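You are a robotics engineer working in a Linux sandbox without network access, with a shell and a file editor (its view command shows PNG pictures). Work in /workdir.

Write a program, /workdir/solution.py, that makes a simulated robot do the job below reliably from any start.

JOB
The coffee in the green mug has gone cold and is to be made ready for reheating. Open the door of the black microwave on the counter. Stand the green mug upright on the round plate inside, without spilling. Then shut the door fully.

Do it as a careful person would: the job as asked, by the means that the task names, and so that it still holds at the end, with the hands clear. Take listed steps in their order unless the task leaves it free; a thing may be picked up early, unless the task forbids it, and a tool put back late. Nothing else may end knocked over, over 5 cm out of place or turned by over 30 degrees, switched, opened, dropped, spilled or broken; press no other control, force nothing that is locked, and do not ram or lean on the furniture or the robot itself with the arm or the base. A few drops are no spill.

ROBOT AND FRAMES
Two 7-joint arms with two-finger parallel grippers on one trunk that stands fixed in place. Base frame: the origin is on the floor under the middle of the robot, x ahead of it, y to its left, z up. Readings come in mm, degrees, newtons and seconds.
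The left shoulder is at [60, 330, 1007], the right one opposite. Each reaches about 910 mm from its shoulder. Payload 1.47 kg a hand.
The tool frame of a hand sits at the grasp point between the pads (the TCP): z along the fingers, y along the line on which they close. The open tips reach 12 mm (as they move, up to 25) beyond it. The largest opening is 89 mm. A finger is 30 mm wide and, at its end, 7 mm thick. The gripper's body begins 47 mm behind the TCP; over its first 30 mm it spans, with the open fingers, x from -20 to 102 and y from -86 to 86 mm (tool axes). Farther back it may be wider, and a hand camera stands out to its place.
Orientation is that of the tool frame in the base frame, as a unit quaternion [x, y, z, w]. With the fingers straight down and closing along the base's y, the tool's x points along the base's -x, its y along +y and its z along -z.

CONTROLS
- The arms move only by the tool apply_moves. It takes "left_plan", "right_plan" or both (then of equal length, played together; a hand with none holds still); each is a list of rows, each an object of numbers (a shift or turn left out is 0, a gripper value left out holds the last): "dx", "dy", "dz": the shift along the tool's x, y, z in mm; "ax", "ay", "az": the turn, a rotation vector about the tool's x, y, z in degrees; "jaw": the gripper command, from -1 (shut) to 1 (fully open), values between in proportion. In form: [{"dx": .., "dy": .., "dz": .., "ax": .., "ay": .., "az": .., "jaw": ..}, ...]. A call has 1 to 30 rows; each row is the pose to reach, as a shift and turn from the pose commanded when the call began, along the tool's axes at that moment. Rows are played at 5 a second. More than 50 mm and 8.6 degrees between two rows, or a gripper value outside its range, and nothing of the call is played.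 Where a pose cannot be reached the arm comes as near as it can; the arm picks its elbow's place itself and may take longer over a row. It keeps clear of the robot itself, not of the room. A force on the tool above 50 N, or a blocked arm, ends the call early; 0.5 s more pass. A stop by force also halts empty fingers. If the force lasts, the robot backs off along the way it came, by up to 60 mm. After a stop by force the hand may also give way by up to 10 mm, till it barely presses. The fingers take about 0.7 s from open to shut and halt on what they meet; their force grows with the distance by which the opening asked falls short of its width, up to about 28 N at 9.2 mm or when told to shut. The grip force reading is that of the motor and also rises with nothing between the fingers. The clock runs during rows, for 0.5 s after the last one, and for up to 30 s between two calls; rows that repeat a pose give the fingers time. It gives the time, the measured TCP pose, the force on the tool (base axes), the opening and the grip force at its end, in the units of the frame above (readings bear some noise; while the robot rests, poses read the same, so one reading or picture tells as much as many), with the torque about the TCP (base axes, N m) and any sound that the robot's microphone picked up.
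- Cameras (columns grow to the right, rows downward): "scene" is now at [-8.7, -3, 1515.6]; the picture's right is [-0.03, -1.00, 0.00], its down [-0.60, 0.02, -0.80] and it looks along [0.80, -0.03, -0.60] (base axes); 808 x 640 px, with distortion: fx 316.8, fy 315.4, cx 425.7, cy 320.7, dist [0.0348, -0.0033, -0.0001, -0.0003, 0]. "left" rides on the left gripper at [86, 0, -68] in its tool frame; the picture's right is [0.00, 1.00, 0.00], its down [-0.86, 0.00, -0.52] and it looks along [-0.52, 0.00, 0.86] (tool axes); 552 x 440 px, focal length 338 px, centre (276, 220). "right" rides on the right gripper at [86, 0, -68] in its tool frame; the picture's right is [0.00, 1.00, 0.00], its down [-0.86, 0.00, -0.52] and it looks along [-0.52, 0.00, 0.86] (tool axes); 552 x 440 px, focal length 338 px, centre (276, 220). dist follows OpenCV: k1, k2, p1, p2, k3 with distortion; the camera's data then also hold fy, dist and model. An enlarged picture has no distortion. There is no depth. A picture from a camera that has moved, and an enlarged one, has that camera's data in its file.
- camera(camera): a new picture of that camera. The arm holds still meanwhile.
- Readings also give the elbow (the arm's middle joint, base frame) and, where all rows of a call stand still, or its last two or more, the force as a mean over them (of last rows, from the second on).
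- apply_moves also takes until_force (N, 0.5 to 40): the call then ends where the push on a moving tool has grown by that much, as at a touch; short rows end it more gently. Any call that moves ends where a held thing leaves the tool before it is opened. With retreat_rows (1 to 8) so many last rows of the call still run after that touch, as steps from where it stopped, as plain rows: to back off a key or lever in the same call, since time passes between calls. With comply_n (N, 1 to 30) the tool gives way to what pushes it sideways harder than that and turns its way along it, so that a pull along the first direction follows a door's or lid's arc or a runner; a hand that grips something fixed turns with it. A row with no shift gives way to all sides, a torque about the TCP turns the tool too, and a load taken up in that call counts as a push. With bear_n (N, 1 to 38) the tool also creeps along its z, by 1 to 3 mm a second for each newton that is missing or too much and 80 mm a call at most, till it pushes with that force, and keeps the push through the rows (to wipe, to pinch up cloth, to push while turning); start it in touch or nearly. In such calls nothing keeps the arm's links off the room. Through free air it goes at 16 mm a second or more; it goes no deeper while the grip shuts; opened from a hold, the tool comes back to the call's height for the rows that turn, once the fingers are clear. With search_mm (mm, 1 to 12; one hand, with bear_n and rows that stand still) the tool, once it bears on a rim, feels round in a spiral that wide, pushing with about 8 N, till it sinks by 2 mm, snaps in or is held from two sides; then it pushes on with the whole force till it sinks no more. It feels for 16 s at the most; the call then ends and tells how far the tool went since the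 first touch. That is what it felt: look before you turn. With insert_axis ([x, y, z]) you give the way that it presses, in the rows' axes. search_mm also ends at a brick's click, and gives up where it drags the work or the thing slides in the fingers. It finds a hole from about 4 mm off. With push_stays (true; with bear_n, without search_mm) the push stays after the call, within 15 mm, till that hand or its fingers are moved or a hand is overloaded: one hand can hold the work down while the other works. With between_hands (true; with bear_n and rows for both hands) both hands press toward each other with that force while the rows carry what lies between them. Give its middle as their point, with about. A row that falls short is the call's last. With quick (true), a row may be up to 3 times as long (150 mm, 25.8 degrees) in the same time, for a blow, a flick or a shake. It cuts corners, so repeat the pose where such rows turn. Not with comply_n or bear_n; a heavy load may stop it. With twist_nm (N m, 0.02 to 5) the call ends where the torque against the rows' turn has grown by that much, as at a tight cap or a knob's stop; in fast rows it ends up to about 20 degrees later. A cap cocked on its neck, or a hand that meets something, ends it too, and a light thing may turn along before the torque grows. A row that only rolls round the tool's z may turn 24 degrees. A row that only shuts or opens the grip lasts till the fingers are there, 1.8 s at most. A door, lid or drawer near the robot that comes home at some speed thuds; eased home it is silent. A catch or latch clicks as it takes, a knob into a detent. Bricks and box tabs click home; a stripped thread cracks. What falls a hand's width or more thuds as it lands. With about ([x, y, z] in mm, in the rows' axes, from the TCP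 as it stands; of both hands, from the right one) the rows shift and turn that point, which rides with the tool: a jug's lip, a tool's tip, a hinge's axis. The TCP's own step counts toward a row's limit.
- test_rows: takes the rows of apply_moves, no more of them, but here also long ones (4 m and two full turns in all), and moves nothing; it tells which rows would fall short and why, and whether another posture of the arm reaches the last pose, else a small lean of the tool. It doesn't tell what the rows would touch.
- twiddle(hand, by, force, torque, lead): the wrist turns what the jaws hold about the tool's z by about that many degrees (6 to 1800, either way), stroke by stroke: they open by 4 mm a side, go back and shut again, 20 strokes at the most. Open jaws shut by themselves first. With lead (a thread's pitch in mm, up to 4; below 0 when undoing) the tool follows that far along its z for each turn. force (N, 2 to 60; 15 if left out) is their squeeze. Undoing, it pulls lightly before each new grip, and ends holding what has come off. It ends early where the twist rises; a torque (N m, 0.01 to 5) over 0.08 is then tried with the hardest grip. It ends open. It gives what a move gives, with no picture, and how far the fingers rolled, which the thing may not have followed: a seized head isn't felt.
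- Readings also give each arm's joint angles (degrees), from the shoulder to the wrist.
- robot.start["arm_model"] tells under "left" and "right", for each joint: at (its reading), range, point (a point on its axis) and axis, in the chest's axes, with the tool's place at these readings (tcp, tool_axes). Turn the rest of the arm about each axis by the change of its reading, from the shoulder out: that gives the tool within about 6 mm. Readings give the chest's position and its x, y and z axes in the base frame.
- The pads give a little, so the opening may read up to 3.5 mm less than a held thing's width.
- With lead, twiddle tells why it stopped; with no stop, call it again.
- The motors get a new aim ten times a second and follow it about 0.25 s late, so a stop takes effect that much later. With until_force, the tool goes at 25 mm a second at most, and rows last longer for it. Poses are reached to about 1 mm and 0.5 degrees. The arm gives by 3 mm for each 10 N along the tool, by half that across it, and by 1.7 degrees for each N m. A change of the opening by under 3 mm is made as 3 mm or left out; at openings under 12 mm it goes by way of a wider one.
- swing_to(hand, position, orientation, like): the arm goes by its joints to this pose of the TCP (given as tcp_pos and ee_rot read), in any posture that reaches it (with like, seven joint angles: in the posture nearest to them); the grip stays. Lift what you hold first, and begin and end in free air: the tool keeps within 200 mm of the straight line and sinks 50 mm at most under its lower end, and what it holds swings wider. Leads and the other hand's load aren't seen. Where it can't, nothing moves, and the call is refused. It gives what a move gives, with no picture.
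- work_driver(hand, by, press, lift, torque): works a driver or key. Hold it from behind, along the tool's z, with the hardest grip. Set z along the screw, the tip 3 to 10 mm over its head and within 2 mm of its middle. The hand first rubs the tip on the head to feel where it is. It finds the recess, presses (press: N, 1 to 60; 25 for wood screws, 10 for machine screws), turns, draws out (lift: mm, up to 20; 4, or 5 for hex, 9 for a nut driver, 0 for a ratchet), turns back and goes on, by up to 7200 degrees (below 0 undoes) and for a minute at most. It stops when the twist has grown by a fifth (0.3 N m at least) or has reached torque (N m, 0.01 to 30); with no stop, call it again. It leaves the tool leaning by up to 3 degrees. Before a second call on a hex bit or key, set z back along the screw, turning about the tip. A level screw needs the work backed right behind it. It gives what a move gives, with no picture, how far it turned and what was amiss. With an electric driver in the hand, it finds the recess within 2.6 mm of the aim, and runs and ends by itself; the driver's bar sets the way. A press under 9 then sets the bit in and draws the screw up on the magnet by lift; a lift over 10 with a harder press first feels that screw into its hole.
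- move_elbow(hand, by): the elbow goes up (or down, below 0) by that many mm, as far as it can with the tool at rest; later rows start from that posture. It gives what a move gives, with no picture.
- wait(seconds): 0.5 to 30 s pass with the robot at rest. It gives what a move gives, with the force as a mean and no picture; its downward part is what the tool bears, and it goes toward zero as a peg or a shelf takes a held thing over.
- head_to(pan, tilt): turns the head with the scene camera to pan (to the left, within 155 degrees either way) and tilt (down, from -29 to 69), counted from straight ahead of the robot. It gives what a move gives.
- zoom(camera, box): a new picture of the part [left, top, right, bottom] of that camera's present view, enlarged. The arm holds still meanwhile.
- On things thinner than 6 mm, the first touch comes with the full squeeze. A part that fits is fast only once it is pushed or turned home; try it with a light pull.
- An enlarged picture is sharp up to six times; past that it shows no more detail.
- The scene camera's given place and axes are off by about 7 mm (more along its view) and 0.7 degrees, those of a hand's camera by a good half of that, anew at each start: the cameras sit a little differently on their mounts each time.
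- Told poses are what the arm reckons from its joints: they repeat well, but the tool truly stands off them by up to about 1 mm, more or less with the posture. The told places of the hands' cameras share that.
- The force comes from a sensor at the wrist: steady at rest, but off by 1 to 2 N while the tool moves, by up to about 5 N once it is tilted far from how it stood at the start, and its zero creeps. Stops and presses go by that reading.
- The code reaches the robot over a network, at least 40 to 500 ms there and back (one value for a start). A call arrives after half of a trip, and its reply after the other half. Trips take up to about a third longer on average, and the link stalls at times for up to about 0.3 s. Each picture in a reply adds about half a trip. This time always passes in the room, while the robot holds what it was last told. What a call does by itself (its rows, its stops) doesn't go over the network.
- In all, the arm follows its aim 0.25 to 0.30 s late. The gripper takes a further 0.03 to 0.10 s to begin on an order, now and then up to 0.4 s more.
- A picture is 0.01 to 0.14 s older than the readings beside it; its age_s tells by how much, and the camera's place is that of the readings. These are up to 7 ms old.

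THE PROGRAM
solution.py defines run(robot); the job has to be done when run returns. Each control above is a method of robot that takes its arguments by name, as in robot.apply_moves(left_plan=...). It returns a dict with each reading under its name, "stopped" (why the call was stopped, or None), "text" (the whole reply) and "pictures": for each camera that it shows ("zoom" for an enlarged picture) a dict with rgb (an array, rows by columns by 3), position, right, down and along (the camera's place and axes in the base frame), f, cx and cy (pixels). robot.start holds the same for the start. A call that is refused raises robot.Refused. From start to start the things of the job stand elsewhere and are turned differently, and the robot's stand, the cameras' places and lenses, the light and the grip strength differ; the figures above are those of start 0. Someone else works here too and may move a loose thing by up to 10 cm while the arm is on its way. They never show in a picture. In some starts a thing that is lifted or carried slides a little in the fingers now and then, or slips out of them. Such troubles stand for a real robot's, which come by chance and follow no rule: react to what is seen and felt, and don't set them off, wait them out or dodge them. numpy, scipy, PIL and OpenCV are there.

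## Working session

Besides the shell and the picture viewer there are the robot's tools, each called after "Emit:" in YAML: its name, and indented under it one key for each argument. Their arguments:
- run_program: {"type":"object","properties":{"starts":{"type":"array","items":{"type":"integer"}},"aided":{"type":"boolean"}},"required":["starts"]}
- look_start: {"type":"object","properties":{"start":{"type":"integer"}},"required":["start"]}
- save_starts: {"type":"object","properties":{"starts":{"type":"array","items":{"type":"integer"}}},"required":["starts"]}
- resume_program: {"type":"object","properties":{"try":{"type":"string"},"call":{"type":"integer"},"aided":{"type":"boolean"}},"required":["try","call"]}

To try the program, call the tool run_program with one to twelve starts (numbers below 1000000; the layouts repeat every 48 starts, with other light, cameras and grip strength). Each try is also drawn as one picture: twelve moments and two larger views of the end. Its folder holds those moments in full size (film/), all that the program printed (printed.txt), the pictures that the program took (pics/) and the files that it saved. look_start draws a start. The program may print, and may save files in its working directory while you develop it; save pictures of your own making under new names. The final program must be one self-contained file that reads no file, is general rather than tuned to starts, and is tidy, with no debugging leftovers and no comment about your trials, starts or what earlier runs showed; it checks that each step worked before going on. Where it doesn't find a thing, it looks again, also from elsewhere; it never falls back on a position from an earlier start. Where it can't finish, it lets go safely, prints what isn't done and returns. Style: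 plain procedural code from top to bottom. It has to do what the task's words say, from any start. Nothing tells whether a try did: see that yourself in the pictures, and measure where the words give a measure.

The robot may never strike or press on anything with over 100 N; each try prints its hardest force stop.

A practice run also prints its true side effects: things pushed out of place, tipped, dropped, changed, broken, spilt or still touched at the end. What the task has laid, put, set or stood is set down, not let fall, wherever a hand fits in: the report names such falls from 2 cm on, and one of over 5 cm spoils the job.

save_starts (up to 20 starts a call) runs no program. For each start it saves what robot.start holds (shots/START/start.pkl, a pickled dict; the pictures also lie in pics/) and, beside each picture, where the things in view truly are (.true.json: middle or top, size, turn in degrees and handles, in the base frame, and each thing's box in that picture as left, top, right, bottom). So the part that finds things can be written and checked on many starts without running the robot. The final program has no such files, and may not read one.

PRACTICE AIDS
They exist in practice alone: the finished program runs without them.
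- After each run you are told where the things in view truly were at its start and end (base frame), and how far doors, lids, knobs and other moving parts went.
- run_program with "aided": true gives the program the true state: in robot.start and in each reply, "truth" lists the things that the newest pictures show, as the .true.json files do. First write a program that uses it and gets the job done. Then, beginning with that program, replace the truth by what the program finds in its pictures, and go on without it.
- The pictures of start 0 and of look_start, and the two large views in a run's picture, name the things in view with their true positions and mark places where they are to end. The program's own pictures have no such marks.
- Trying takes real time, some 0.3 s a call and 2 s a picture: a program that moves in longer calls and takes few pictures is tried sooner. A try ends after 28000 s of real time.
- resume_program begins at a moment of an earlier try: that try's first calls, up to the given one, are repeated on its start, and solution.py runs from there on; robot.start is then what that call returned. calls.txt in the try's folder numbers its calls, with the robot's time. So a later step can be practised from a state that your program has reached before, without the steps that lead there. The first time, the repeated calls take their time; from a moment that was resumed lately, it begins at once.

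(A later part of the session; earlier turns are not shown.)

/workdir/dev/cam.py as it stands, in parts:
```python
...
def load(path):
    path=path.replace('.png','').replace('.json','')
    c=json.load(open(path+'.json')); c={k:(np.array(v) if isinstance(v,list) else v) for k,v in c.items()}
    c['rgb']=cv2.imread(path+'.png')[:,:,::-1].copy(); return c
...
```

View /workdir/dev/m1.png

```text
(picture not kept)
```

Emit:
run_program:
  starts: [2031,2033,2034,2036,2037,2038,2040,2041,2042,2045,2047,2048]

```text
start 2031: the program ran to its end; ended at 208 s after 123 calls; force stops 0; side effects: none; picture: runs/031_start2031/film.png
truly, at the start (base frame, mm): microwave door middle [548.0, -94.0, 1041.0], turned to 0.0 degrees (shut 0.0, open 100.0); mug middle [660.0, 203.0, 947.0], turned -83.0 degrees; microwave power dial middle [520.0, -324.0, 1094.0], turned to 180.0 degrees (shut 0.0, open 180.0); microwave timer dial middle [520.0, -324.0, 997.0], turned to 0.0 degrees (shut 0.0, open 300.0)
truly, at the end (base frame, mm): microwave door middle [548.0, -94.0, 1041.0], turned to -0.0 degrees (shut 0.0, open 100.0); mug middle [713.0, -120.0, 999.0], turned -97.0 degrees; microwave power dial middle [520.0, -324.0, 1094.0], turned to 180.0 degrees (shut 0.0, open 180.0); microwave timer dial middle [520.0, -324.0, 997.0], turned to 0.0 degrees (shut 0.0, open 300.0); coffee machine lid middle [938.0, 500.0, 1206.0], turned to -0.0 degrees (shut 0.0, open 100.0); coffee machine switch middle [815.0, 442.0, 918.0], turned to -7.0 degrees (shut -7.0, open 7.0); coffee jug middle [872.0, 500.0, 1006.0], turned 180.0 degrees
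truly, parts that move: microwave door turns from 0 (shut) to 100 (open) degrees: 0 at the start, 0 to 86.3 on the way, -0 at the end; microwave power dial turns from 0 (shut) to 180 (open) degrees: 180 at the start, 180 to 180 on the way, 180 at the end; microwave timer dial turns from 0 (shut) to 300 (open) degrees: 0 at the start, 0 to 0 on the way, 0 at the end; coffee machine lid turns from 0 (shut) to 100 (open) degrees: -0 at the start, -0 to -0 on the way, -0 at the end; coffee machine switch turns from -7 (shut) to 7 (open) degrees: -7 at the start, -7 to -7 on the way, -7 at the end; microwave turntable turns from 0 (shut) to 90 (open) degrees: 0 at the start, 0 to 0 on the way, -0 at the end
Done: the mug stands on the plate and the door is shut.

start 2033: the program ran to its end; ended at 267 s after 143 calls; force stops 0; side effects: none; picture: runs/031_start2033/film.png
truly, at the start (base frame, mm): microwave door middle [548.0, -94.0, 1041.0], turned to 0.0 degrees (shut 0.0, open 100.0); mug middle [679.0, 317.0, 947.0], turned 31.0 degrees; microwave power dial middle [520.0, -323.0, 1094.0], turned to 180.0 degrees (shut 0.0, open 180.0); microwave timer dial middle [520.0, -323.0, 997.0], turned to 0.0 degrees (shut 0.0, open 300.0); microwave turntable middle [713.0, -102.0, 948.0], turned to 0.0 degrees (shut 0.0, open 90.0)
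truly, at the end (base frame, mm): microwave door middle [548.0, -94.0, 1041.0], turned to 0.0 degrees (shut 0.0, open 100.0); mug middle [709.0, -87.0, 999.0], turned 102.0 degrees; microwave power dial middle [520.0, -323.0, 1094.0], turned to 180.0 degrees (shut 0.0, open 180.0); microwave timer dial middle [520.0, -323.0, 997.0], turned to 0.0 degrees (shut 0.0, open 300.0); coffee machine lid middle [938.0, 501.0, 1206.0], turned to -0.0 degrees (shut 0.0, open 100.0); coffee machine switch middle [815.0, 442.0, 918.0], turned to -7.0 degrees (shut -7.0, open 7.0); coffee jug middle [872.0, 500.0, 1006.0], turned 180.0 degrees
truly, parts that move: microwave door turns from 0 (shut) to 100 (open) degrees: 0 at the start, 0 to 86 on the way, 0 at the end; microwave power dial turns from 0 (shut) to 180 (open) degrees: 180 at the start, 180 to 180 on the way, 180 at the end; microwave timer dial turns from 0 (shut) to 300 (open) degrees: 0 at the start, 0 to 0 on the way, 0 at the end; microwave turntable turns from 0 (shut) to 90 (open) degrees: 0 at the start, 0 to 0 on the way, 0 at the end; coffee machine lid turns from 0 (shut) to 100 (open) degrees: -0 at the start, -0 to -0 on the way, -0 at the end; coffee machine switch turns from -7 (shut) to 7 (open) degrees: -7 at the start, -7 to -7 on the way, -7 at the end
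Done: the mug stands on the plate and the door is shut.

start 2034: the program ran to its end; ended at 223 s after 123 calls; force stops 0; side effects: none; picture: runs/031_start2034/film.png
truly, at the start (base frame, mm): microwave door middle [548.0, -44.0, 1041.0], turned to 0.0 degrees (shut 0.0, open 100.0); mug middle [547.0, 396.0, 947.0], turned -100.0 degrees; microwave power dial middle [520.0, -274.0, 1094.0], turned to 180.0 degrees (shut 0.0, open 180.0); microwave timer dial middle [520.0, -274.0, 997.0], turned to 0.0 degrees (shut 0.0, open 300.0)
truly, at the end (base frame, mm): microwave door middle [548.0, -44.0, 1041.0], turned to 0.0 degrees (shut 0.0, open 100.0); mug middle [713.0, -69.0, 999.0], turned -96.0 degrees; microwave power dial middle [520.0, -274.0, 1094.0], turned to 180.0 degrees (shut 0.0, open 180.0); microwave timer dial middle [520.0, -274.0, 997.0], turned to 0.0 degrees (shut 0.0, open 300.0); coffee machine switch middle [815.0, 492.0, 918.0], turned to -7.0 degrees (shut -7.0, open 7.0); coffee machine lid middle [938.0, 550.0, 1206.0], turned to -0.0 degrees (shut 0.0, open 100.0); coffee jug middle [872.0, 550.0, 1006.0], turned 180.0 degrees
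truly, parts that move: microwave door turns from 0 (shut) to 100 (open) degrees: 0 at the start, 0 to 86.9 on the way, 0 at the end; microwave power dial turns from 0 (shut) to 180 (open) degrees: 180 at the start, 180 to 180 on the way, 180 at the end; microwave timer dial turns from 0 (shut) to 300 (open) degrees: 0 at the start, 0 to 0 on the way, 0 at the end; coffee machine switch turns from -7 (shut) to 7 (open) degrees: -7 at the start, -7 to -7 on the way, -7 at the end; coffee machine lid turns from 0 (shut) to 100 (open) degrees: -0 at the start, -0 to -0 on the way, -0 at the end; microwave turntable turns from 0 (shut) to 90 (open) degrees: 0 at the start, 0 to 0 on the way, -0 at the end
Done: the mug stands on the plate and the door is shut.

start 2036: the program ran to its end; ended at 254 s after 140 calls; force stops 0; side effects: none; picture: runs/031_start2036/film.png
truly, at the start (base frame, mm): microwave door middle [548.0, -44.0, 1041.0], turned to 0.0 degrees (shut 0.0, open 100.0); mug middle [636.0, 234.0, 947.0], turned 155.0 degrees; microwave power dial middle [520.0, -273.0, 1094.0], turned to 180.0 degrees (shut 0.0, open 180.0); microwave timer dial middle [520.0, -273.0, 997.0], turned to 0.0 degrees (shut 0.0, open 300.0)
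truly, at the end (base frame, mm): microwave door middle [548.0, -44.0, 1041.0], turned to 0.0 degrees (shut 0.0, open 100.0); mug middle [708.0, -34.0, 999.0], turned 97.0 degrees; microwave power dial middle [520.0, -273.0, 1094.0], turned to 180.0 degrees (shut 0.0, open 180.0); microwave timer dial middle [520.0, -273.0, 997.0], turned to 0.0 degrees (shut 0.0, open 300.0); coffee machine switch middle [815.0, 492.0, 918.0], turned to -7.0 degrees (shut -7.0, open 7.0); coffee machine lid middle [938.0, 551.0, 1206.0], turned to -0.0 degrees (shut 0.0, open 100.0); coffee jug middle [872.0, 550.0, 1006.0], turned 180.0 degrees
truly, parts that move: microwave door turns from 0 (shut) to 100 (open) degrees: 0 at the start, 0 to 85.8 on the way, 0 at the end; microwave power dial turns from 0 (shut) to 180 (open) degrees: 180 at the start, 180 to 180 on the way, 180 at the end; microwave timer dial turns from 0 (shut) to 300 (open) degrees: 0 at the start, 0 to 0 on the way, 0 at the end; microwave turntable turns from 0 (shut) to 90 (open) degrees: 0 at the start, -0.1 to 0 on the way, -0.1 at the end; coffee machine switch turns from -7 (shut) to 7 (open) degrees: -7 at the start, -7 to -7 on the way, -7 at the end; coffee machine lid turns from 0 (shut) to 100 (open) degrees: -0 at the start, -0 to -0 on the way, -0 at the end
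Done: the mug stands on the plate and the door is shut.

start 2037: the program ran to its end; ended at 249 s after 143 calls; force stops 0; side effects: none; picture: runs/031_start2037/film.png
truly, at the start (base frame, mm): microwave door middle [548.0, -94.0, 1041.0], turned to 0.0 degrees (shut 0.0, open 100.0); mug middle [637.0, 213.0, 947.0], turned 123.0 degrees; microwave power dial middle [520.0, -324.0, 1094.0], turned to 180.0 degrees (shut 0.0, open 180.0); microwave timer dial middle [520.0, -324.0, 997.0], turned to 0.0 degrees (shut 0.0, open 300.0)
truly, at the end (base frame, mm): microwave door middle [548.0, -94.0, 1041.0], turned to -0.0 degrees (shut 0.0, open 100.0); mug middle [700.0, -83.0, 999.0], turned 100.0 degrees; microwave power dial middle [520.0, -324.0, 1094.0], turned to 180.0 degrees (shut 0.0, open 180.0); microwave timer dial middle [520.0, -324.0, 997.0], turned to 0.0 degrees (shut 0.0, open 300.0); coffee machine lid middle [938.0, 500.0, 1206.0], turned to -0.0 degrees (shut 0.0, open 100.0); coffee machine switch middle [815.0, 442.0, 918.0], turned to -7.0 degrees (shut -7.0, open 7.0); coffee jug middle [872.0, 500.0, 1006.0], turned 180.0 degrees
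truly, parts that move: microwave door turns from 0 (shut) to 100 (open) degrees: 0 at the start, 0 to 85.3 on the way, -0 at the end; microwave power dial turns from 0 (shut) to 180 (open) degrees: 180 at the start, 180 to 180 on the way, 180 at the end; microwave timer dial turns from 0 (shut) to 300 (open) degrees: 0 at the start, 0 to 0 on the way, 0 at the end; microwave turntable turns from 0 (shut) to 90 (open) degrees: 0 at the start, 0 to 0.2 on the way, 0.2 at the end; coffee machine switch turns from -7 (shut) to 7 (open) degrees: -7 at the start, -7 to -7 on the way, -7 at the end; coffee machine lid turns from 0 (shut) to 100 (open) degrees: -0 at the start, -0 to -0 on the way, -0 at the end
Done: the mug stands on the plate and the door is shut.

start 2038: the program ran to its end; ended at 230 s after 122 calls; force stops 0; side effects: none; picture: runs/031_start2038/film.png
truly, at the start (base frame, mm): microwave door middle [548.0, -94.0, 1041.0], turned to 0.0 degrees (shut 0.0, open 100.0); mug middle [647.0, 305.0, 947.0], turned 86.0 degrees; microwave power dial middle [520.0, -323.0, 1094.0], turned to 180.0 degrees (shut 0.0, open 180.0); microwave timer dial middle [520.0, -323.0, 997.0], turned to 0.0 degrees (shut 0.0, open 300.0)
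truly, at the end (base frame, mm): microwave door middle [548.0, -94.0, 1041.0], turned to -0.0 degrees (shut 0.0, open 100.0); mug middle [710.0, -84.0, 999.0], turned 102.0 degrees; microwave power dial middle [520.0, -323.0, 1094.0], turned to 180.0 degrees (shut 0.0, open 180.0); microwave timer dial middle [520.0, -323.0, 997.0], turned to 0.0 degrees (shut 0.0, open 300.0); coffee machine lid middle [938.0, 501.0, 1206.0], turned to -0.0 degrees (shut 0.0, open 100.0); coffee machine switch middle [815.0, 442.0, 918.0], turned to -7.0 degrees (shut -7.0, open 7.0); coffee jug middle [872.0, 500.0, 1006.0], turned 180.0 degrees
truly, parts that move: microwave door turns from 0 (shut) to 100 (open) degrees: 0 at the start, 0 to 86.1 on the way, -0 at the end; microwave power dial turns from 0 (shut) to 180 (open) degrees: 180 at the start, 180 to 180 on the way, 180 at the end; microwave timer dial turns from 0 (shut) to 300 (open) degrees: 0 at the start, 0 to 0 on the way, 0 at the end; coffee machine lid turns from 0 (shut) to 100 (open) degrees: -0 at the start, -0 to -0 on the way, -0 at the end; coffee machine switch turns from -7 (shut) to 7 (open) degrees: -7 at the start, -7 to -7 on the way, -7 at the end; microwave turntable turns from 0 (shut) to 90 (open) degrees: 0 at the start, -0.2 to 0 on the way, -0.2 at the end
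Done: the mug stands on the plate and the door is shut.

start 2040: the program ran to its end; ended at 254 s after 142 calls; force stops 0; side effects: none; picture: runs/031_start2040/film.png
truly, at the start (base frame, mm): microwave door middle [548.0, -144.0, 1041.0], turned to 0.0 degrees (shut 0.0, open 100.0); mug middle [710.0, 265.0, 947.0], turned 75.0 degrees; microwave power dial middle [520.0, -374.0, 1094.0], turned to 180.0 degrees (shut 0.0, open 180.0); microwave timer dial middle [520.0, -374.0, 997.0], turned to 0.0 degrees (shut 0.0, open 300.0)
truly, at the end (base frame, mm): microwave door middle [548.0, -144.0, 1041.0], turned to 0.0 degrees (shut 0.0, open 100.0); mug middle [711.0, -135.0, 999.0], turned 101.0 degrees; microwave power dial middle [520.0, -374.0, 1094.0], turned to 180.0 degrees (shut 0.0, open 180.0); microwave timer dial middle [520.0, -374.0, 997.0], turned to 0.0 degrees (shut 0.0, open 300.0); coffee machine lid middle [938.0, 450.0, 1206.0], turned to -0.0 degrees (shut 0.0, open 100.0); coffee jug middle [872.0, 450.0, 1006.0], turned 180.0 degrees; coffee machine switch middle [815.0, 392.0, 918.0], turned to -7.0 degrees (shut -7.0, open 7.0)
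truly, parts that move: microwave door turns from 0 (shut) to 100 (open) degrees: 0 at the start, 0 to 86.5 on the way, 0 at the end; microwave power dial turns from 0 (shut) to 180 (open) degrees: 180 at the start, 180 to 180 on the way, 180 at the end; microwave timer dial turns from 0 (shut) to 300 (open) degrees: 0 at the start, 0 to 0 on the way, 0 at the end; coffee machine lid turns from 0 (shut) to 100 (open) degrees: -0 at the start, -0 to -0 on the way, -0 at the end; coffee machine switch turns from -7 (shut) to 7 (open) degrees: -7 at the start, -7 to -7 on the way, -7 at the end; microwave turntable turns from 0 (shut) to 90 (open) degrees: 0 at the start, 0 to 0 on the way, -0 at the end
Done: the mug stands on the plate and the door is shut.

start 2041: the program ran to its end; ended at 277 s after 143 calls; force stops 0; side effects: none; picture: runs/031_start2041/film.png
truly, at the start (base frame, mm): microwave door middle [548.0, -94.0, 1041.0], turned to 0.0 degrees (shut 0.0, open 100.0); mug middle [526.0, 199.0, 947.0], turned -3.0 degrees; microwave plate top [713.0, -102.0, 952.0], turned -90.0 degrees; microwave power dial middle [520.0, -323.0, 1094.0], turned to 180.0 degrees (shut 0.0, open 180.0); microwave timer dial middle [520.0, -323.0, 997.0], turned to 0.0 degrees (shut 0.0, open 300.0)
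truly, at the end (base frame, mm): microwave door middle [548.0, -94.0, 1041.0], turned to -0.0 degrees (shut 0.0, open 100.0); mug middle [711.0, -85.0, 999.0], turned 98.0 degrees; microwave plate top [713.0, -102.0, 952.0], turned -90.0 degrees; microwave power dial middle [520.0, -323.0, 1094.0], turned to 180.0 degrees (shut 0.0, open 180.0); microwave timer dial middle [520.0, -323.0, 997.0], turned to 0.0 degrees (shut 0.0, open 300.0); coffee machine lid middle [938.0, 501.0, 1206.0], turned to -0.0 degrees (shut 0.0, open 100.0); coffee machine switch middle [815.0, 442.0, 918.0], turned to -7.0 degrees (shut -7.0, open 7.0); coffee jug middle [872.0, 500.0, 1006.0], turned 180.0 degrees
truly, parts that move: microwave door turns from 0 (shut) to 100 (open) degrees: 0 at the start, 0 to 86.4 on the way, -0 at the end; microwave power dial turns from 0 (shut) to 180 (open) degrees: 180 at the start, 180 to 180 on the way, 180 at the end; microwave timer dial turns from 0 (shut) to 300 (open) degrees: 0 at the start, 0 to 0 on the way, 0 at the end; microwave turntable turns from 0 (shut) to 90 (open) degrees: 0 at the start, 0 to 0 on the way, -0 at the end; coffee machine switch turns from -7 (shut) to 7 (open) degrees: -7 at the start, -7 to -7 on the way, -7 at the end; coffee machine lid turns from 0 (shut) to 100 (open) degrees: -0 at the start, -0 to -0 on the way, -0 at the end
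Done: the mug stands on the plate and the door is shut.

start 2042: the program ran to its end; ended at 207 s after 122 calls; force stops 0; side effects: none; picture: runs/031_start2042/film.png
truly, at the start (base frame, mm): microwave door middle [548.0, -94.0, 1041.0], turned to 0.0 degrees (shut 0.0, open 100.0); mug middle [534.0, 203.0, 947.0], turned -88.0 degrees; microwave plate top [713.0, -102.0, 952.0], turned -90.0 degrees; microwave power dial middle [520.0, -323.0, 1094.0], turned to 180.0 degrees (shut 0.0, open 180.0); microwave timer dial middle [520.0, -323.0, 997.0], turned to 0.0 degrees (shut 0.0, open 300.0)
truly, at the end (base frame, mm): microwave door middle [548.0, -94.0, 1041.0], turned to 0.0 degrees (shut 0.0, open 100.0); mug middle [712.0, -120.0, 999.0], turned -97.0 degrees; microwave power dial middle [520.0, -323.0, 1094.0], turned to 180.0 degrees (shut 0.0, open 180.0); microwave timer dial middle [520.0, -323.0, 997.0], turned to 0.0 degrees (shut 0.0, open 300.0)
truly, parts that move: microwave door turns from 0 (shut) to 100 (open) degrees: 0 at the start, 0 to 86.6 on the way, 0 at the end; microwave power dial turns from 0 (shut) to 180 (open) degrees: 180 at the start, 180 to 180 on the way, 180 at the end; microwave timer dial turns from 0 (shut) to 300 (open) degrees: 0 at the start, 0 to 0 on the way, 0 at the end; microwave turntable turns from 0 (shut) to 90 (open) degrees: 0 at the start, -0.4 to 0 on the way, -0.1 at the end; coffee machine switch turns from -7 (shut) to 7 (open) degrees: -7 at the start, -7 to -7 on the way, -7 at the end
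Done: the mug stands on the plate and the door is shut.

start 2045: the program ran to its end; ended at 258 s after 143 calls; force stops 0; side effects: none; picture: runs/031_start2045/film.png
truly, at the start (base frame, mm): microwave door middle [548.0, -94.0, 1041.0], turned to 0.0 degrees (shut 0.0, open 100.0); mug middle [574.0, 258.0, 947.0], turned -144.0 degrees; microwave power dial middle [520.0, -324.0, 1094.0], turned to 180.0 degrees (shut 0.0, open 180.0); microwave timer dial middle [520.0, -324.0, 997.0], turned to 0.0 degrees (shut 0.0, open 300.0)
truly, at the end (base frame, mm): microwave door middle [548.0, -94.0, 1041.0], turned to 0.0 degrees (shut 0.0, open 100.0); mug middle [712.0, -120.0, 999.0], turned -96.0 degrees; microwave power dial middle [520.0, -324.0, 1094.0], turned to 180.0 degrees (shut 0.0, open 180.0); microwave timer dial middle [520.0, -324.0, 997.0], turned to 0.0 degrees (shut 0.0, open 300.0); coffee machine lid middle [938.0, 500.0, 1206.0], turned to -0.0 degrees (shut 0.0, open 100.0); coffee machine switch middle [815.0, 442.0, 918.0], turned to -7.0 degrees (shut -7.0, open 7.0); coffee jug middle [872.0, 500.0, 1006.0], turned 180.0 degrees
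truly, parts that move: microwave door turns from 0 (shut) to 100 (open) degrees: 0 at the start, 0 to 86 on the way, 0 at the end; microwave power dial turns from 0 (shut) to 180 (open) degrees: 180 at the start, 180 to 180 on the way, 180 at the end; microwave timer dial turns from 0 (shut) to 300 (open) degrees: 0 at the start, 0 to 0 on the way, 0 at the end; coffee machine switch turns from -7 (shut) to 7 (open) degrees: -7 at the start, -7 to -7 on the way, -7 at the end; microwave turntable turns from 0 (shut) to 90 (open) degrees: 0 at the start, 0 to 0 on the way, -0 at the end; coffee machine lid turns from 0 (shut) to 100 (open) degrees: -0 at the start, -0 to -0 on the way, -0 at the end
Done: the mug stands on the plate and the door is shut.

start 2047: the program ran to its end; ended at 240 s after 116 calls; force stops 0; side effects: none; picture: runs/031_start2047/film.png
truly, at the start (base frame, mm): microwave door middle [548.0, -44.0, 1041.0], turned to 0.0 degrees (shut 0.0, open 100.0); mug middle [574.0, 323.0, 947.0], turned -163.0 degrees; microwave plate top [713.0, -52.0, 952.0], turned -90.0 degrees; microwave power dial middle [520.0, -273.0, 1094.0], turned to 180.0 degrees (shut 0.0, open 180.0); microwave timer dial middle [520.0, -273.0, 997.0], turned to 0.0 degrees (shut 0.0, open 300.0); microwave turntable middle [713.0, -52.0, 948.0], turned to 0.0 degrees (shut 0.0, open 90.0)
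truly, at the end (base frame, mm): microwave door middle [548.0, -44.0, 1041.0], turned to 0.0 degrees (shut 0.0, open 100.0); mug middle [574.0, 321.0, 947.0], turned -163.0 degrees; microwave power dial middle [520.0, -273.0, 1094.0], turned to 180.0 degrees (shut 0.0, open 180.0); microwave timer dial middle [520.0, -273.0, 997.0], turned to 0.0 degrees (shut 0.0, open 300.0); coffee machine switch middle [815.0, 492.0, 918.0], turned to -7.0 degrees (shut -7.0, open 7.0); coffee machine lid middle [938.0, 551.0, 1206.0], turned to -0.0 degrees (shut 0.0, open 100.0); coffee jug middle [872.0, 550.0, 1006.0], turned 180.0 degrees
truly, parts that move: microwave door turns from 0 (shut) to 100 (open) degrees: 0 at the start, 0 to 0 on the way, 0 at the end; microwave power dial turns from 0 (shut) to 180 (open) degrees: 180 at the start, 180 to 180 on the way, 180 at the end; microwave timer dial turns from 0 (shut) to 300 (open) degrees: 0 at the start, 0 to 0 on the way, 0 at the end; microwave turntable turns from 0 (shut) to 90 (open) degrees: 0 at the start, 0 to 0 on the way, 0 at the end; coffee machine switch turns from -7 (shut) to 7 (open) degrees: -7 at the start, -7 to -7 on the way, -7 at the end; coffee machine lid turns from 0 (shut) to 100 (open) degrees: -0 at the start, -0 to -0 on the way, -0 at the end
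Not done: opening the door, standing the mug on the plate and shutting the door; the mug could not be fetched.

start 2048: the program ran to its end; ended at 300 s after 156 calls; force stops 0; side effects: none; picture: runs/031_start2048/film.png
truly, at the start (base frame, mm): microwave door middle [598.0, -44.0, 1041.0], turned to 0.0 degrees (shut 0.0, open 100.0); mug middle [691.0, 273.0, 947.0], turned 120.0 degrees; microwave power dial middle [570.0, -274.0, 1094.0], turned to 180.0 degrees (shut 0.0, open 180.0); microwave timer dial middle [570.0, -274.0, 997.0], turned to 0.0 degrees (shut 0.0, open 300.0)
truly, at the end (base frame, mm): microwave door middle [598.0, -44.0, 1041.0], turned to -0.0 degrees (shut 0.0, open 100.0); mug middle [757.0, -34.0, 999.0], turned 100.0 degrees; microwave power dial middle [570.0, -274.0, 1094.0], turned to 180.0 degrees (shut 0.0, open 180.0); microwave timer dial middle [570.0, -274.0, 997.0], turned to 0.0 degrees (shut 0.0, open 300.0)
truly, parts that move: microwave door turns from 0 (shut) to 100 (open) degrees: 0 at the start, 0 to 86 on the way, -0 at the end; microwave power dial turns from 0 (shut) to 180 (open) degrees: 180 at the start, 180 to 180 on the way, 180 at the end; microwave timer dial turns from 0 (shut) to 300 (open) degrees: 0 at the start, 0 to 0 on the way, 0 at the end; coffee machine switch turns from -7 (shut) to 7 (open) degrees: -7 at the start, -7 to -7 on the way, -7 at the end; coffee machine lid turns from 0 (shut) to 100 (open) degrees: -0 at the start, -0 to -0 on the way, -0 at the end; microwave turntable turns from 0 (shut) to 90 (open) degrees: 0 at the start, 0 to 0 on the way, 0 at the end
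Done: the mug stands on the plate and the door is shut.
```

Emit:
run_program:
  starts: [2049,2050,2051,2052,2054,2055,2056,2057,2060,2061,2062,2063]

```text
start 2049: the program ran to its end; ended at 245 s after 142 calls; force stops 0; side effects: none; picture: runs/032_start2049/film.png
truly, at the start (base frame, mm): microwave door middle [548.0, -94.0, 1041.0], turned to 0.0 degrees (shut 0.0, open 100.0); mug middle [691.0, 350.0, 947.0], turned 91.0 degrees; microwave plate top [713.0, -102.0, 952.0], turned -90.0 degrees; microwave power dial middle [520.0, -323.0, 1094.0], turned to 180.0 degrees (shut 0.0, open 180.0); microwave timer dial middle [520.0, -323.0, 997.0], turned to 0.0 degrees (shut 0.0, open 300.0)
truly, at the end (base frame, mm): microwave door middle [548.0, -94.0, 1041.0], turned to -0.0 degrees (shut 0.0, open 100.0); mug middle [709.0, -86.0, 999.0], turned 98.0 degrees; microwave power dial middle [520.0, -323.0, 1094.0], turned to 180.0 degrees (shut 0.0, open 180.0); microwave timer dial middle [520.0, -323.0, 997.0], turned to 0.0 degrees (shut 0.0, open 300.0); coffee machine lid middle [938.0, 501.0, 1206.0], turned to -0.0 degrees (shut 0.0, open 100.0); coffee machine switch middle [815.0, 442.0, 918.0], turned to -7.0 degrees (shut -7.0, open 7.0); coffee jug middle [872.0, 500.0, 1006.0], turned 180.0 degrees
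truly, parts that move: microwave door turns from 0 (shut) to 100 (open) degrees: 0 at the start, 0 to 85.5 on the way, -0 at the end; microwave power dial turns from 0 (shut) to 180 (open) degrees: 180 at the start, 180 to 180 on the way, 180 at the end; microwave timer dial turns from 0 (shut) to 300 (open) degrees: 0 at the start, 0 to 0 on the way, 0 at the end; coffee machine lid turns from 0 (shut) to 100 (open) degrees: -0 at the start, -0 to -0 on the way, -0 at the end; coffee machine switch turns from -7 (shut) to 7 (open) degrees: -7 at the start, -7 to -7 on the way, -7 at the end; microwave turntable turns from 0 (shut) to 90 (open) degrees: 0 at the start, 0 to 0 on the way, -0 at the end
Done: the mug stands on the plate and the door is shut.

start 2050: the program ran to its end; ended at 264 s after 143 calls; force stops 0; side effects: none; picture: runs/032_start2050/film.png
truly, at the start (base frame, mm): microwave door middle [548.0, -44.0, 1041.0], turned to 0.0 degrees (shut 0.0, open 100.0); mug middle [658.0, 418.0, 947.0], turned 21.0 degrees; microwave power dial middle [520.0, -274.0, 1094.0], turned to 180.0 degrees (shut 0.0, open 180.0); microwave timer dial middle [520.0, -274.0, 997.0], turned to 0.0 degrees (shut 0.0, open 300.0)
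truly, at the end (base frame, mm): microwave door middle [548.0, -44.0, 1041.0], turned to 0.0 degrees (shut 0.0, open 100.0); mug middle [709.0, -73.0, 999.0], turned -105.0 degrees; microwave plate top [713.0, -53.0, 952.0], turned -90.0 degrees; microwave power dial middle [520.0, -274.0, 1094.0], turned to 180.0 degrees (shut 0.0, open 180.0); microwave timer dial middle [520.0, -274.0, 997.0], turned to 0.0 degrees (shut 0.0, open 300.0)
truly, parts that move: microwave door turns from 0 (shut) to 100 (open) degrees: 0 at the start, 0 to 86.3 on the way, 0 at the end; microwave power dial turns from 0 (shut) to 180 (open) degrees: 180 at the start, 180 to 180 on the way, 180 at the end; microwave timer dial turns from 0 (shut) to 300 (open) degrees: 0 at the start, 0 to 0 on the way, 0 at the end; coffee machine lid turns from 0 (shut) to 100 (open) degrees: -0 at the start, -0 to -0 on the way, -0 at the end; coffee machine switch turns from -7 (shut) to 7 (open) degrees: -7 at the start, -7 to -7 on the way, -7 at the end; microwave turntable turns from 0 (shut) to 90 (open) degrees: 0 at the start, 0 to 0 on the way, -0 at the end
Done: the mug stands on the plate and the door is shut.

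start 2051: the program ran to its end; ended at 247 s after 141 calls; force stops 0; side effects: none; picture: runs/032_start2051/film.png
truly, at the start (base frame, mm): microwave door middle [548.0, -94.0, 1041.0], turned to 0.0 degrees (shut 0.0, open 100.0); mug middle [592.0, 220.0, 947.0], turned 159.0 degrees; microwave power dial middle [520.0, -323.0, 1094.0], turned to 180.0 degrees (shut 0.0, open 180.0); microwave timer dial middle [520.0, -323.0, 997.0], turned to 0.0 degrees (shut 0.0, open 300.0)
truly, at the end (base frame, mm): microwave door middle [548.0, -94.0, 1041.0], turned to 0.0 degrees (shut 0.0, open 100.0); mug middle [714.0, -80.0, 999.0], turned 97.0 degrees; microwave power dial middle [520.0, -323.0, 1094.0], turned to 180.0 degrees (shut 0.0, open 180.0); microwave timer dial middle [520.0, -323.0, 997.0], turned to 0.0 degrees (shut 0.0, open 300.0); coffee machine lid middle [938.0, 501.0, 1206.0], turned to -0.0 degrees (shut 0.0, open 100.0); coffee machine switch middle [815.0, 442.0, 918.0], turned to -7.0 degrees (shut -7.0, open 7.0); coffee jug middle [872.0, 500.0, 1006.0], turned 180.0 degrees
truly, parts that move: microwave door turns from 0 (shut) to 100 (open) degrees: 0 at the start, 0 to 87 on the way, 0 at the end; microwave power dial turns from 0 (shut) to 180 (open) degrees: 180 at the start, 180 to 180 on the way, 180 at the end; microwave timer dial turns from 0 (shut) to 300 (open) degrees: 0 at the start, 0 to 0 on the way, 0 at the end; coffee machine switch turns from -7 (shut) to 7 (open) degrees: -7 at the start, -7 to -7 on the way, -7 at the end; microwave turntable turns from 0 (shut) to 90 (open) degrees: 0 at the start, 0 to 0 on the way, 0 at the end; coffee machine lid turns from 0 (shut)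 to 100 (open) degrees: -0 at the start, -0 to -0 on the way, -0 at the end
Done: the mug stands on the plate and the door is shut.

start 2052: the program ran to its end; ended at 228 s after 122 calls; force stops 0; side effects: none; picture: runs/032_start2052/film.png
truly, at the start (base frame, mm): microwave door middle [548.0, -94.0, 1041.0], turned to 0.0 degrees (shut 0.0, open 100.0); mug middle [686.0, 466.0, 947.0], turned 155.0 degrees; microwave power dial middle [520.0, -323.0, 1094.0], turned to 180.0 degrees (shut 0.0, open 180.0); microwave timer dial middle [520.0, -323.0, 997.0], turned to 0.0 degrees (shut 0.0, open 300.0)
truly, at the end (base frame, mm): microwave door middle [548.0, -94.0, 1041.0], turned to -0.0 degrees (shut 0.0, open 100.0); mug middle [709.0, -85.0, 999.0], turned 99.0 degrees; microwave power dial middle [520.0, -323.0, 1094.0], turned to 180.0 degrees (shut 0.0, open 180.0); microwave timer dial middle [520.0, -323.0, 997.0], turned to 0.0 degrees (shut 0.0, open 300.0); coffee machine lid middle [938.0, 501.0, 1206.0], turned to -0.0 degrees (shut 0.0, open 100.0); coffee machine switch middle [815.0, 442.0, 918.0], turned to -7.0 degrees (shut -7.0, open 7.0); coffee jug middle [872.0, 500.0, 1006.0], turned 180.0 degrees
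truly, parts that move: microwave door turns from 0 (shut) to 100 (open) degrees: 0 at the start, 0 to 86.1 on the way, -0 at the end; microwave power dial turns from 0 (shut) to 180 (open) degrees: 180 at the start, 180 to 180 on the way, 180 at the end; microwave timer dial turns from 0 (shut) to 300 (open) degrees: 0 at the start, 0 to 0 on the way, 0 at the end; coffee machine lid turns from 0 (shut) to 100 (open) degrees: -0 at the start, -0 to -0 on the way, -0 at the end; coffee machine switch turns from -7 (shut) to 7 (open) degrees: -7 at the start, -7 to -7 on the way, -7 at the end; microwave turntable turns from 0 (shut) to 90 (open) degrees: 0 at the start, -0.1 to 0.5 on the way, 0.5 at the end
Done: the mug stands on the plate and the door is shut.

start 2054: the program ran to its end; ended at 253 s after 139 calls; force stops 0; side effects: none; picture: runs/032_start2054/film.png
truly, at the start (base frame, mm): microwave door middle [548.0, -94.0, 1041.0], turned to 0.0 degrees (shut 0.0, open 100.0); mug middle [620.0, 289.0, 947.0], turned -158.0 degrees; microwave power dial middle [520.0, -324.0, 1094.0], turned to 180.0 degrees (shut 0.0, open 180.0); microwave timer dial middle [520.0, -324.0, 997.0], turned to 0.0 degrees (shut 0.0, open 300.0); microwave turntable middle [713.0, -103.0, 948.0], turned to 0.0 degrees (shut 0.0, open 90.0)
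truly, at the end (base frame, mm): microwave door middle [548.0, -94.0, 1041.0], turned to -0.0 degrees (shut 0.0, open 100.0); mug middle [709.0, -81.0, 999.0], turned 99.0 degrees; microwave power dial middle [520.0, -324.0, 1094.0], turned to 180.0 degrees (shut 0.0, open 180.0); microwave timer dial middle [520.0, -324.0, 997.0], turned to 0.0 degrees (shut 0.0, open 300.0); coffee machine lid middle [938.0, 500.0, 1206.0], turned to -0.0 degrees (shut 0.0, open 100.0); coffee machine switch middle [815.0, 442.0, 918.0], turned to -7.0 degrees (shut -7.0, open 7.0); coffee jug middle [872.0, 500.0, 1006.0], turned 180.0 degrees
truly, parts that move: microwave door turns from 0 (shut) to 100 (open) degrees: 0 at the start, 0 to 87.2 on the way, -0 at the end; microwave power dial turns from 0 (shut) to 180 (open) degrees: 180 at the start, 180 to 180 on the way, 180 at the end; microwave timer dial turns from 0 (shut) to 300 (open) degrees: 0 at the start, 0 to 0 on the way, 0 at the end; microwave turntable turns from 0 (shut) to 90 (open) degrees: 0 at the start, 0 to 0 on the way, 0 at the end; coffee machine lid turns from 0 (shut) to 100 (open) degrees: -0 at the start, -0 to -0 on the way, -0 at the end; coffee machine switch turns from -7 (shut) to 7 (open) degrees: -7 at the start, -7 to -7 on the way, -7 at the end
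Done: the mug stands on the plate and the door is shut.

start 2055: the program ran to its end; ended at 221 s after 120 calls; force stops 0; side effects: none; picture: runs/032_start2055/film.png
truly, at the start (base frame, mm): microwave door middle [548.0, -144.0, 1041.0], turned to 0.0 degrees (shut 0.0, open 100.0); mug middle [635.0, 265.0, 947.0], turned -91.0 degrees; microwave power dial middle [520.0, -374.0, 1094.0], turned to 180.0 degrees (shut 0.0, open 180.0); microwave timer dial middle [520.0, -374.0, 997.0], turned to 0.0 degrees (shut 0.0, open 300.0)
truly, at the end (base frame, mm): microwave door middle [548.0, -144.0, 1041.0], turned to -0.0 degrees (shut 0.0, open 100.0); mug middle [708.0, -172.0, 999.0], turned -98.0 degrees; microwave power dial middle [520.0, -374.0, 1094.0], turned to 180.0 degrees (shut 0.0, open 180.0); microwave timer dial middle [520.0, -374.0, 997.0], turned to 0.0 degrees (shut 0.0, open 300.0)
truly, parts that move: microwave door turns from 0 (shut) to 100 (open) degrees: 0 at the start, 0 to 85.4 on the way, -0 at the end; microwave power dial turns from 0 (shut) to 180 (open) degrees: 180 at the start, 180 to 180 on the way, 180 at the end; microwave timer dial turns from 0 (shut) to 300 (open) degrees: 0 at the start, 0 to 0 on the way, 0 at the end; coffee machine lid turns from 0 (shut) to 100 (open) degrees: -0 at the start, -0 to -0 on the way, -0 at the end; coffee machine switch turns from -7 (shut) to 7 (open) degrees: -7 at the start, -7 to -7 on the way, -7 at the end; microwave turntable turns from 0 (shut) to 90 (open) degrees: 0 at the start, 0 to 0 on the way, 0 at the end
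Done: the mug stands on the plate and the door is shut.

start 2056: the program ran to its end; ended at 251 s after 122 calls; force stops 0; side effects: none; picture: runs/032_start2056/film.png
truly, at the start (base frame, mm): microwave door middle [548.0, -94.0, 1041.0], turned to 0.0 degrees (shut 0.0, open 100.0); mug middle [622.0, 250.0, 947.0], turned -73.0 degrees; microwave power dial middle [520.0, -323.0, 1094.0], turned to 180.0 degrees (shut 0.0, open 180.0); microwave timer dial middle [520.0, -323.0, 997.0], turned to 0.0 degrees (shut 0.0, open 300.0); microwave turntable middle [713.0, -102.0, 948.0], turned to 0.0 degrees (shut 0.0, open 90.0)
truly, at the end (base frame, mm): microwave door middle [548.0, -94.0, 1041.0], turned to 0.0 degrees (shut 0.0, open 100.0); mug middle [709.0, -121.0, 999.0], turned -98.0 degrees; microwave power dial middle [520.0, -323.0, 1094.0], turned to 180.0 degrees (shut 0.0, open 180.0); microwave timer dial middle [520.0, -323.0, 997.0], turned to 0.0 degrees (shut 0.0, open 300.0); coffee machine lid middle [938.0, 501.0, 1206.0], turned to -0.0 degrees (shut 0.0, open 100.0); coffee machine switch middle [815.0, 442.0, 918.0], turned to -7.0 degrees (shut -7.0, open 7.0); coffee jug middle [872.0, 500.0, 1006.0], turned 180.0 degrees
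truly, parts that move: microwave door turns from 0 (shut) to 100 (open) degrees: 0 at the start, 0 to 85.6 on the way, 0 at the end; microwave power dial turns from 0 (shut) to 180 (open) degrees: 180 at the start, 180 to 180 on the way, 180 at the end; microwave timer dial turns from 0 (shut) to 300 (open) degrees: 0 at the start, 0 to 0 on the way, 0 at the end; microwave turntable turns from 0 (shut) to 90 (open) degrees: 0 at the start, 0 to 0 on the way, -0 at the end; coffee machine lid turns from 0 (shut) to 100 (open) degrees: -0 at the start, -0 to -0 on the way, -0 at the end; coffee machine switch turns from -7 (shut) to 7 (open) degrees: -7 at the start, -7 to -7 on the way, -7 at the end
Done: the mug stands on the plate and the door is shut.

start 2057: the program ran to its end; ended at 231 s after 121 calls; force stops 0; side effects: none; picture: runs/032_start2057/film.png
truly, at the start (base frame, mm): microwave door middle [648.0, -94.0, 1041.0], turned to 0.0 degrees (shut 0.0, open 100.0); mug middle [666.0, 215.0, 947.0], turned -114.0 degrees; microwave power dial middle [620.0, -324.0, 1094.0], turned to 180.0 degrees (shut 0.0, open 180.0); microwave timer dial middle [620.0, -324.0, 997.0], turned to 0.0 degrees (shut 0.0, open 300.0)
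truly, at the end (base frame, mm): microwave door middle [648.0, -94.0, 1041.0], turned to 0.0 degrees (shut 0.0, open 100.0); mug middle [810.0, -121.0, 999.0], turned -100.0 degrees; microwave plate top [813.0, -103.0, 952.0], turned -90.0 degrees; microwave power dial middle [620.0, -324.0, 1094.0], turned to 180.0 degrees (shut 0.0, open 180.0); microwave timer dial middle [620.0, -324.0, 997.0], turned to 0.0 degrees (shut 0.0, open 300.0)
truly, parts that move: microwave door turns from 0 (shut) to 100 (open) degrees: 0 at the start, 0 to 85.9 on the way, 0 at the end; microwave power dial turns from 0 (shut) to 180 (open) degrees: 180 at the start, 180 to 180 on the way, 180 at the end; microwave timer dial turns from 0 (shut) to 300 (open) degrees: 0 at the start, 0 to 0 on the way, 0 at the end; coffee machine switch turns from -7 (shut) to 7 (open) degrees: -7 at the start, -7 to -7 on the way, -7 at the end; microwave turntable turns from 0 (shut) to 90 (open) degrees: 0 at the start, -0.5 to 0.1 on the way, 0.1 at the end
Done: the mug stands on the plate and the door is shut.

start 2060: the program ran to its end; ended at 217 s after 124 calls; force stops 0; side effects: none; picture: runs/032_start2060/film.png
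truly, at the start (base frame, mm): microwave door middle [548.0, -144.0, 1041.0], turned to 0.0 degrees (shut 0.0, open 100.0); mug middle [676.0, 315.0, 947.0], turned 139.0 degrees; microwave power dial middle [520.0, -374.0, 1094.0], turned to 180.0 degrees (shut 0.0, open 180.0); microwave timer dial middle [520.0, -374.0, 997.0], turned to 0.0 degrees (shut 0.0, open 300.0)
truly, at the end (base frame, mm): microwave door middle [548.0, -144.0, 1041.0], turned to 0.0 degrees (shut 0.0, open 100.0); mug middle [714.0, -134.0, 999.0], turned 97.0 degrees; microwave power dial middle [520.0, -374.0, 1094.0], turned to 180.0 degrees (shut 0.0, open 180.0); microwave timer dial middle [520.0, -374.0, 997.0], turned to 0.0 degrees (shut 0.0, open 300.0); coffee machine lid middle [938.0, 450.0, 1206.0], turned to -0.0 degrees (shut 0.0, open 100.0); coffee jug middle [872.0, 450.0, 1006.0], turned 180.0 degrees; coffee machine switch middle [815.0, 392.0, 918.0], turned to -7.0 degrees (shut -7.0, open 7.0)
truly, parts that move: microwave door turns from 0 (shut) to 100 (open) degrees: 0 at the start, 0 to 87 on the way, 0 at the end; microwave power dial turns from 0 (shut) to 180 (open) degrees: 180 at the start, 180 to 180 on the way, 180 at the end; microwave timer dial turns from 0 (shut) to 300 (open) degrees: 0 at the start, 0 to 0 on the way, 0 at the end; coffee machine lid turns from 0 (shut) to 100 (open) degrees: -0 at the start, -0 to -0 on the way, -0 at the end; coffee machine switch turns from -7 (shut) to 7 (open) degrees: -7 at the start, -7 to -7 on the way, -7 at the end; microwave turntable turns from 0 (shut) to 90 (open) degrees: 0 at the start, -0.1 to 0 on the way, -0 at the end
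Done: the mug stands on the plate and the door is shut.

start 2061: the program ran to its end; ended at 298 s after 142 calls; force stops 0; side effects: none; picture: runs/032_start2061/film.png
truly, at the start (base frame, mm): microwave door middle [548.0, -144.0, 1041.0], turned to 0.0 degrees (shut 0.0, open 100.0); mug middle [632.0, 327.0, 947.0], turned 38.0 degrees; microwave timer dial middle [520.0, -374.0, 997.0], turned to 0.0 degrees (shut 0.0, open 300.0)
truly, at the end (base frame, mm): microwave door middle [548.0, -144.0, 1041.0], turned to -0.0 degrees (shut 0.0, open 100.0); mug middle [707.0, -132.0, 999.0], turned 104.0 degrees; microwave power dial middle [520.0, -374.0, 1094.0], turned to 180.0 degrees (shut 0.0, open 180.0); microwave timer dial middle [520.0, -374.0, 997.0], turned to 0.0 degrees (shut 0.0, open 300.0); coffee machine lid middle [938.0, 450.0, 1206.0], turned to -0.0 degrees (shut 0.0, open 100.0); coffee jug middle [872.0, 450.0, 1006.0], turned 180.0 degrees; coffee machine switch middle [815.0, 392.0, 918.0], turned to -7.0 degrees (shut -7.0, open 7.0)
truly, parts that move: microwave door turns from 0 (shut) to 100 (open) degrees: 0 at the start, 0 to 86.3 on the way, -0 at the end; microwave timer dial turns from 0 (shut) to 300 (open) degrees: 0 at the start, 0 to 0 on the way, 0 at the end; microwave power dial turns from 0 (shut) to 180 (open) degrees: 180 at the start, 180 to 180 on the way, 180 at the end; coffee machine lid turns from 0 (shut) to 100 (open) degrees: -0 at the start, -0 to -0 on the way, -0 at the end; coffee machine switch turns from -7 (shut) to 7 (open) degrees: -7 at the start, -7 to -7 on the way, -7 at the end; microwave turntable turns from 0 (shut) to 90 (open) degrees: 0 at the start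, 0 to 0.1 on the way, 0.1 at the end
Done: the mug stands on the plate and the door is shut.

start 2062: the program ran to its end; ended at 297 s after 142 calls; force stops 0; side effects: none; picture: runs/032_start2062/film.png
truly, at the start (base frame, mm): microwave door middle [598.0, -44.0, 1041.0], turned to 0.0 degrees (shut 0.0, open 100.0); mug middle [720.0, 330.0, 947.0], turned 177.0 degrees; microwave power dial middle [570.0, -273.0, 1094.0], turned to 180.0 degrees (shut 0.0, open 180.0); microwave timer dial middle [570.0, -273.0, 997.0], turned to 0.0 degrees (shut 0.0, open 300.0)
truly, at the end (base frame, mm): microwave door middle [598.0, -44.0, 1041.0], turned to 0.0 degrees (shut 0.0, open 100.0); mug middle [761.0, -33.0, 999.0], turned 98.0 degrees; microwave power dial middle [570.0, -273.0, 1094.0], turned to 180.0 degrees (shut 0.0, open 180.0); microwave timer dial middle [570.0, -273.0, 997.0], turned to 0.0 degrees (shut 0.0, open 300.0)
truly, parts that move: microwave door turns from 0 (shut) to 100 (open) degrees: 0 at the start, 0 to 86.3 on the way, 0 at the end; microwave power dial turns from 0 (shut) to 180 (open) degrees: 180 at the start, 180 to 180 on the way, 180 at the end; microwave timer dial turns from 0 (shut) to 300 (open) degrees: 0 at the start, 0 to 0 on the way, 0 at the end; coffee machine lid turns from 0 (shut) to 100 (open) degrees: -0 at the start, -0 to -0 on the way, -0 at the end; coffee machine switch turns from -7 (shut) to 7 (open) degrees: -7 at the start, -7 to -7 on the way, -7 at the end; microwave turntable turns from 0 (shut) to 90 (open) degrees: 0 at the start, -0.1 to 0.4 on the way, 0.4 at the end
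Done: the mug stands on the plate and the door is shut.

start 2063: the program ran to its end; ended at 251 s after 140 calls; force stops 0; side effects: none; picture: runs/032_start2063/film.png
truly, at the start (base frame, mm): microwave door middle [598.0, -144.0, 1041.0], turned to 0.0 degrees (shut 0.0, open 100.0); mug middle [621.0, 330.0, 947.0], turned -179.0 degrees; microwave timer dial middle [570.0, -374.0, 997.0], turned to 0.0 degrees (shut 0.0, open 300.0)
truly, at the end (base frame, mm): microwave door middle [598.0, -144.0, 1041.0], turned to -0.0 degrees (shut 0.0, open 100.0); mug middle [754.0, -134.0, 999.0], turned 104.0 degrees; microwave power dial middle [570.0, -374.0, 1094.0], turned to 180.0 degrees (shut 0.0, open 180.0); microwave timer dial middle [570.0, -374.0, 997.0], turned to 0.0 degrees (shut 0.0, open 300.0)
truly, parts that move: microwave door turns from 0 (shut) to 100 (open) degrees: 0 at the start, 0 to 85.4 on the way, -0 at the end; microwave timer dial turns from 0 (shut) to 300 (open) degrees: 0 at the start, 0 to 0 on the way, 0 at the end; microwave power dial turns from 0 (shut) to 180 (open) degrees: 180 at the start, 180 to 180 on the way, 180 at the end; coffee machine lid turns from 0 (shut) to 100 (open) degrees: -0 at the start, -0 to -0 on the way, -0 at the end; coffee machine switch turns from -7 (shut) to 7 (open) degrees: -7 at the start, -7 to -7 on the way, -7 at the end; microwave turntable turns from 0 (shut) to 90 (open) degrees: 0 at the start, 0 to 0 on the way, -0 at the end
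Done: the mug stands on the plate and the door is shut.
```

```bash
cd /workdir; sed -n '27,62p' runs/031_start2047/calls.txt | awk '{printf "%s:%s:%s ",$1,$2,$4}'; echo; python3 - <<'E'
import glob,json,cv2,numpy as np
fs=sorted(glob.glob('/workdir/runs/031_start2047/pics/*_left.png'))[3:9]
for f in fs:
    c=json.load(open(f[:-4]+'.json')); print(f[-12:],np.round(c['position']),np.round(c['along'],2))
t=[cv2.resize(cv2.imread(f),(276,220),interpolation=cv2.INTER_AREA) for f in fs[:5]]
cv2.imwrite('/workdir/dev/m1.png',np.hstack(t))
E
```

```text
27:38.0:camera 28:40.3:apply_moves 29:45.7:apply_moves 30:45.9:camera 31:52.5:apply_moves 32:52.7:camera 33:56.0:apply_moves 34:56.3:camera 35:59.9:apply_moves 36:61.6:apply_moves 37:61.8:camera 38:63.5:apply_moves 39:66.9:apply_moves 40:69.3:apply_moves 41:72.5:swing_to 42:74.4:apply_moves 43:74.6:camera 44:76.3:apply_moves 45:78.3:apply_moves 46:83.5:swing_to 47:85.7:apply_moves 48:85.9:camera 49:92.6:apply_moves 50:92.9:camera 51:96.2:apply_moves 52:96.4:camera 53:100.1:apply_moves 54:101.8:apply_moves 55:102.0:camera 56:103.7:apply_moves 57:107.1:apply_moves 58:109.4:apply_moves 59:113.2:swing_to 60:114.9:apply_moves 61:115.2:camera 62:116.8:apply_moves 
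031_left.png [ 547.  326. 1366.] [ 0.15  0.   -0.99]
036_left.png [ 565.  319. 1284.] [ 0.06  0.02 -1.  ]
039_left.png [ 566.  319. 1153.] [ 0.06  0.02 -1.  ]
041_left.png [ 591.  327. 1117.] [ 0.06  0.03 -1.  ]
045_left.png [ 621.  337. 1072.] [ 0.07  0.02 -1.  ]
053_left.png [ 442.  284. 1188.] [ 0.74  0.22 -0.63]
```

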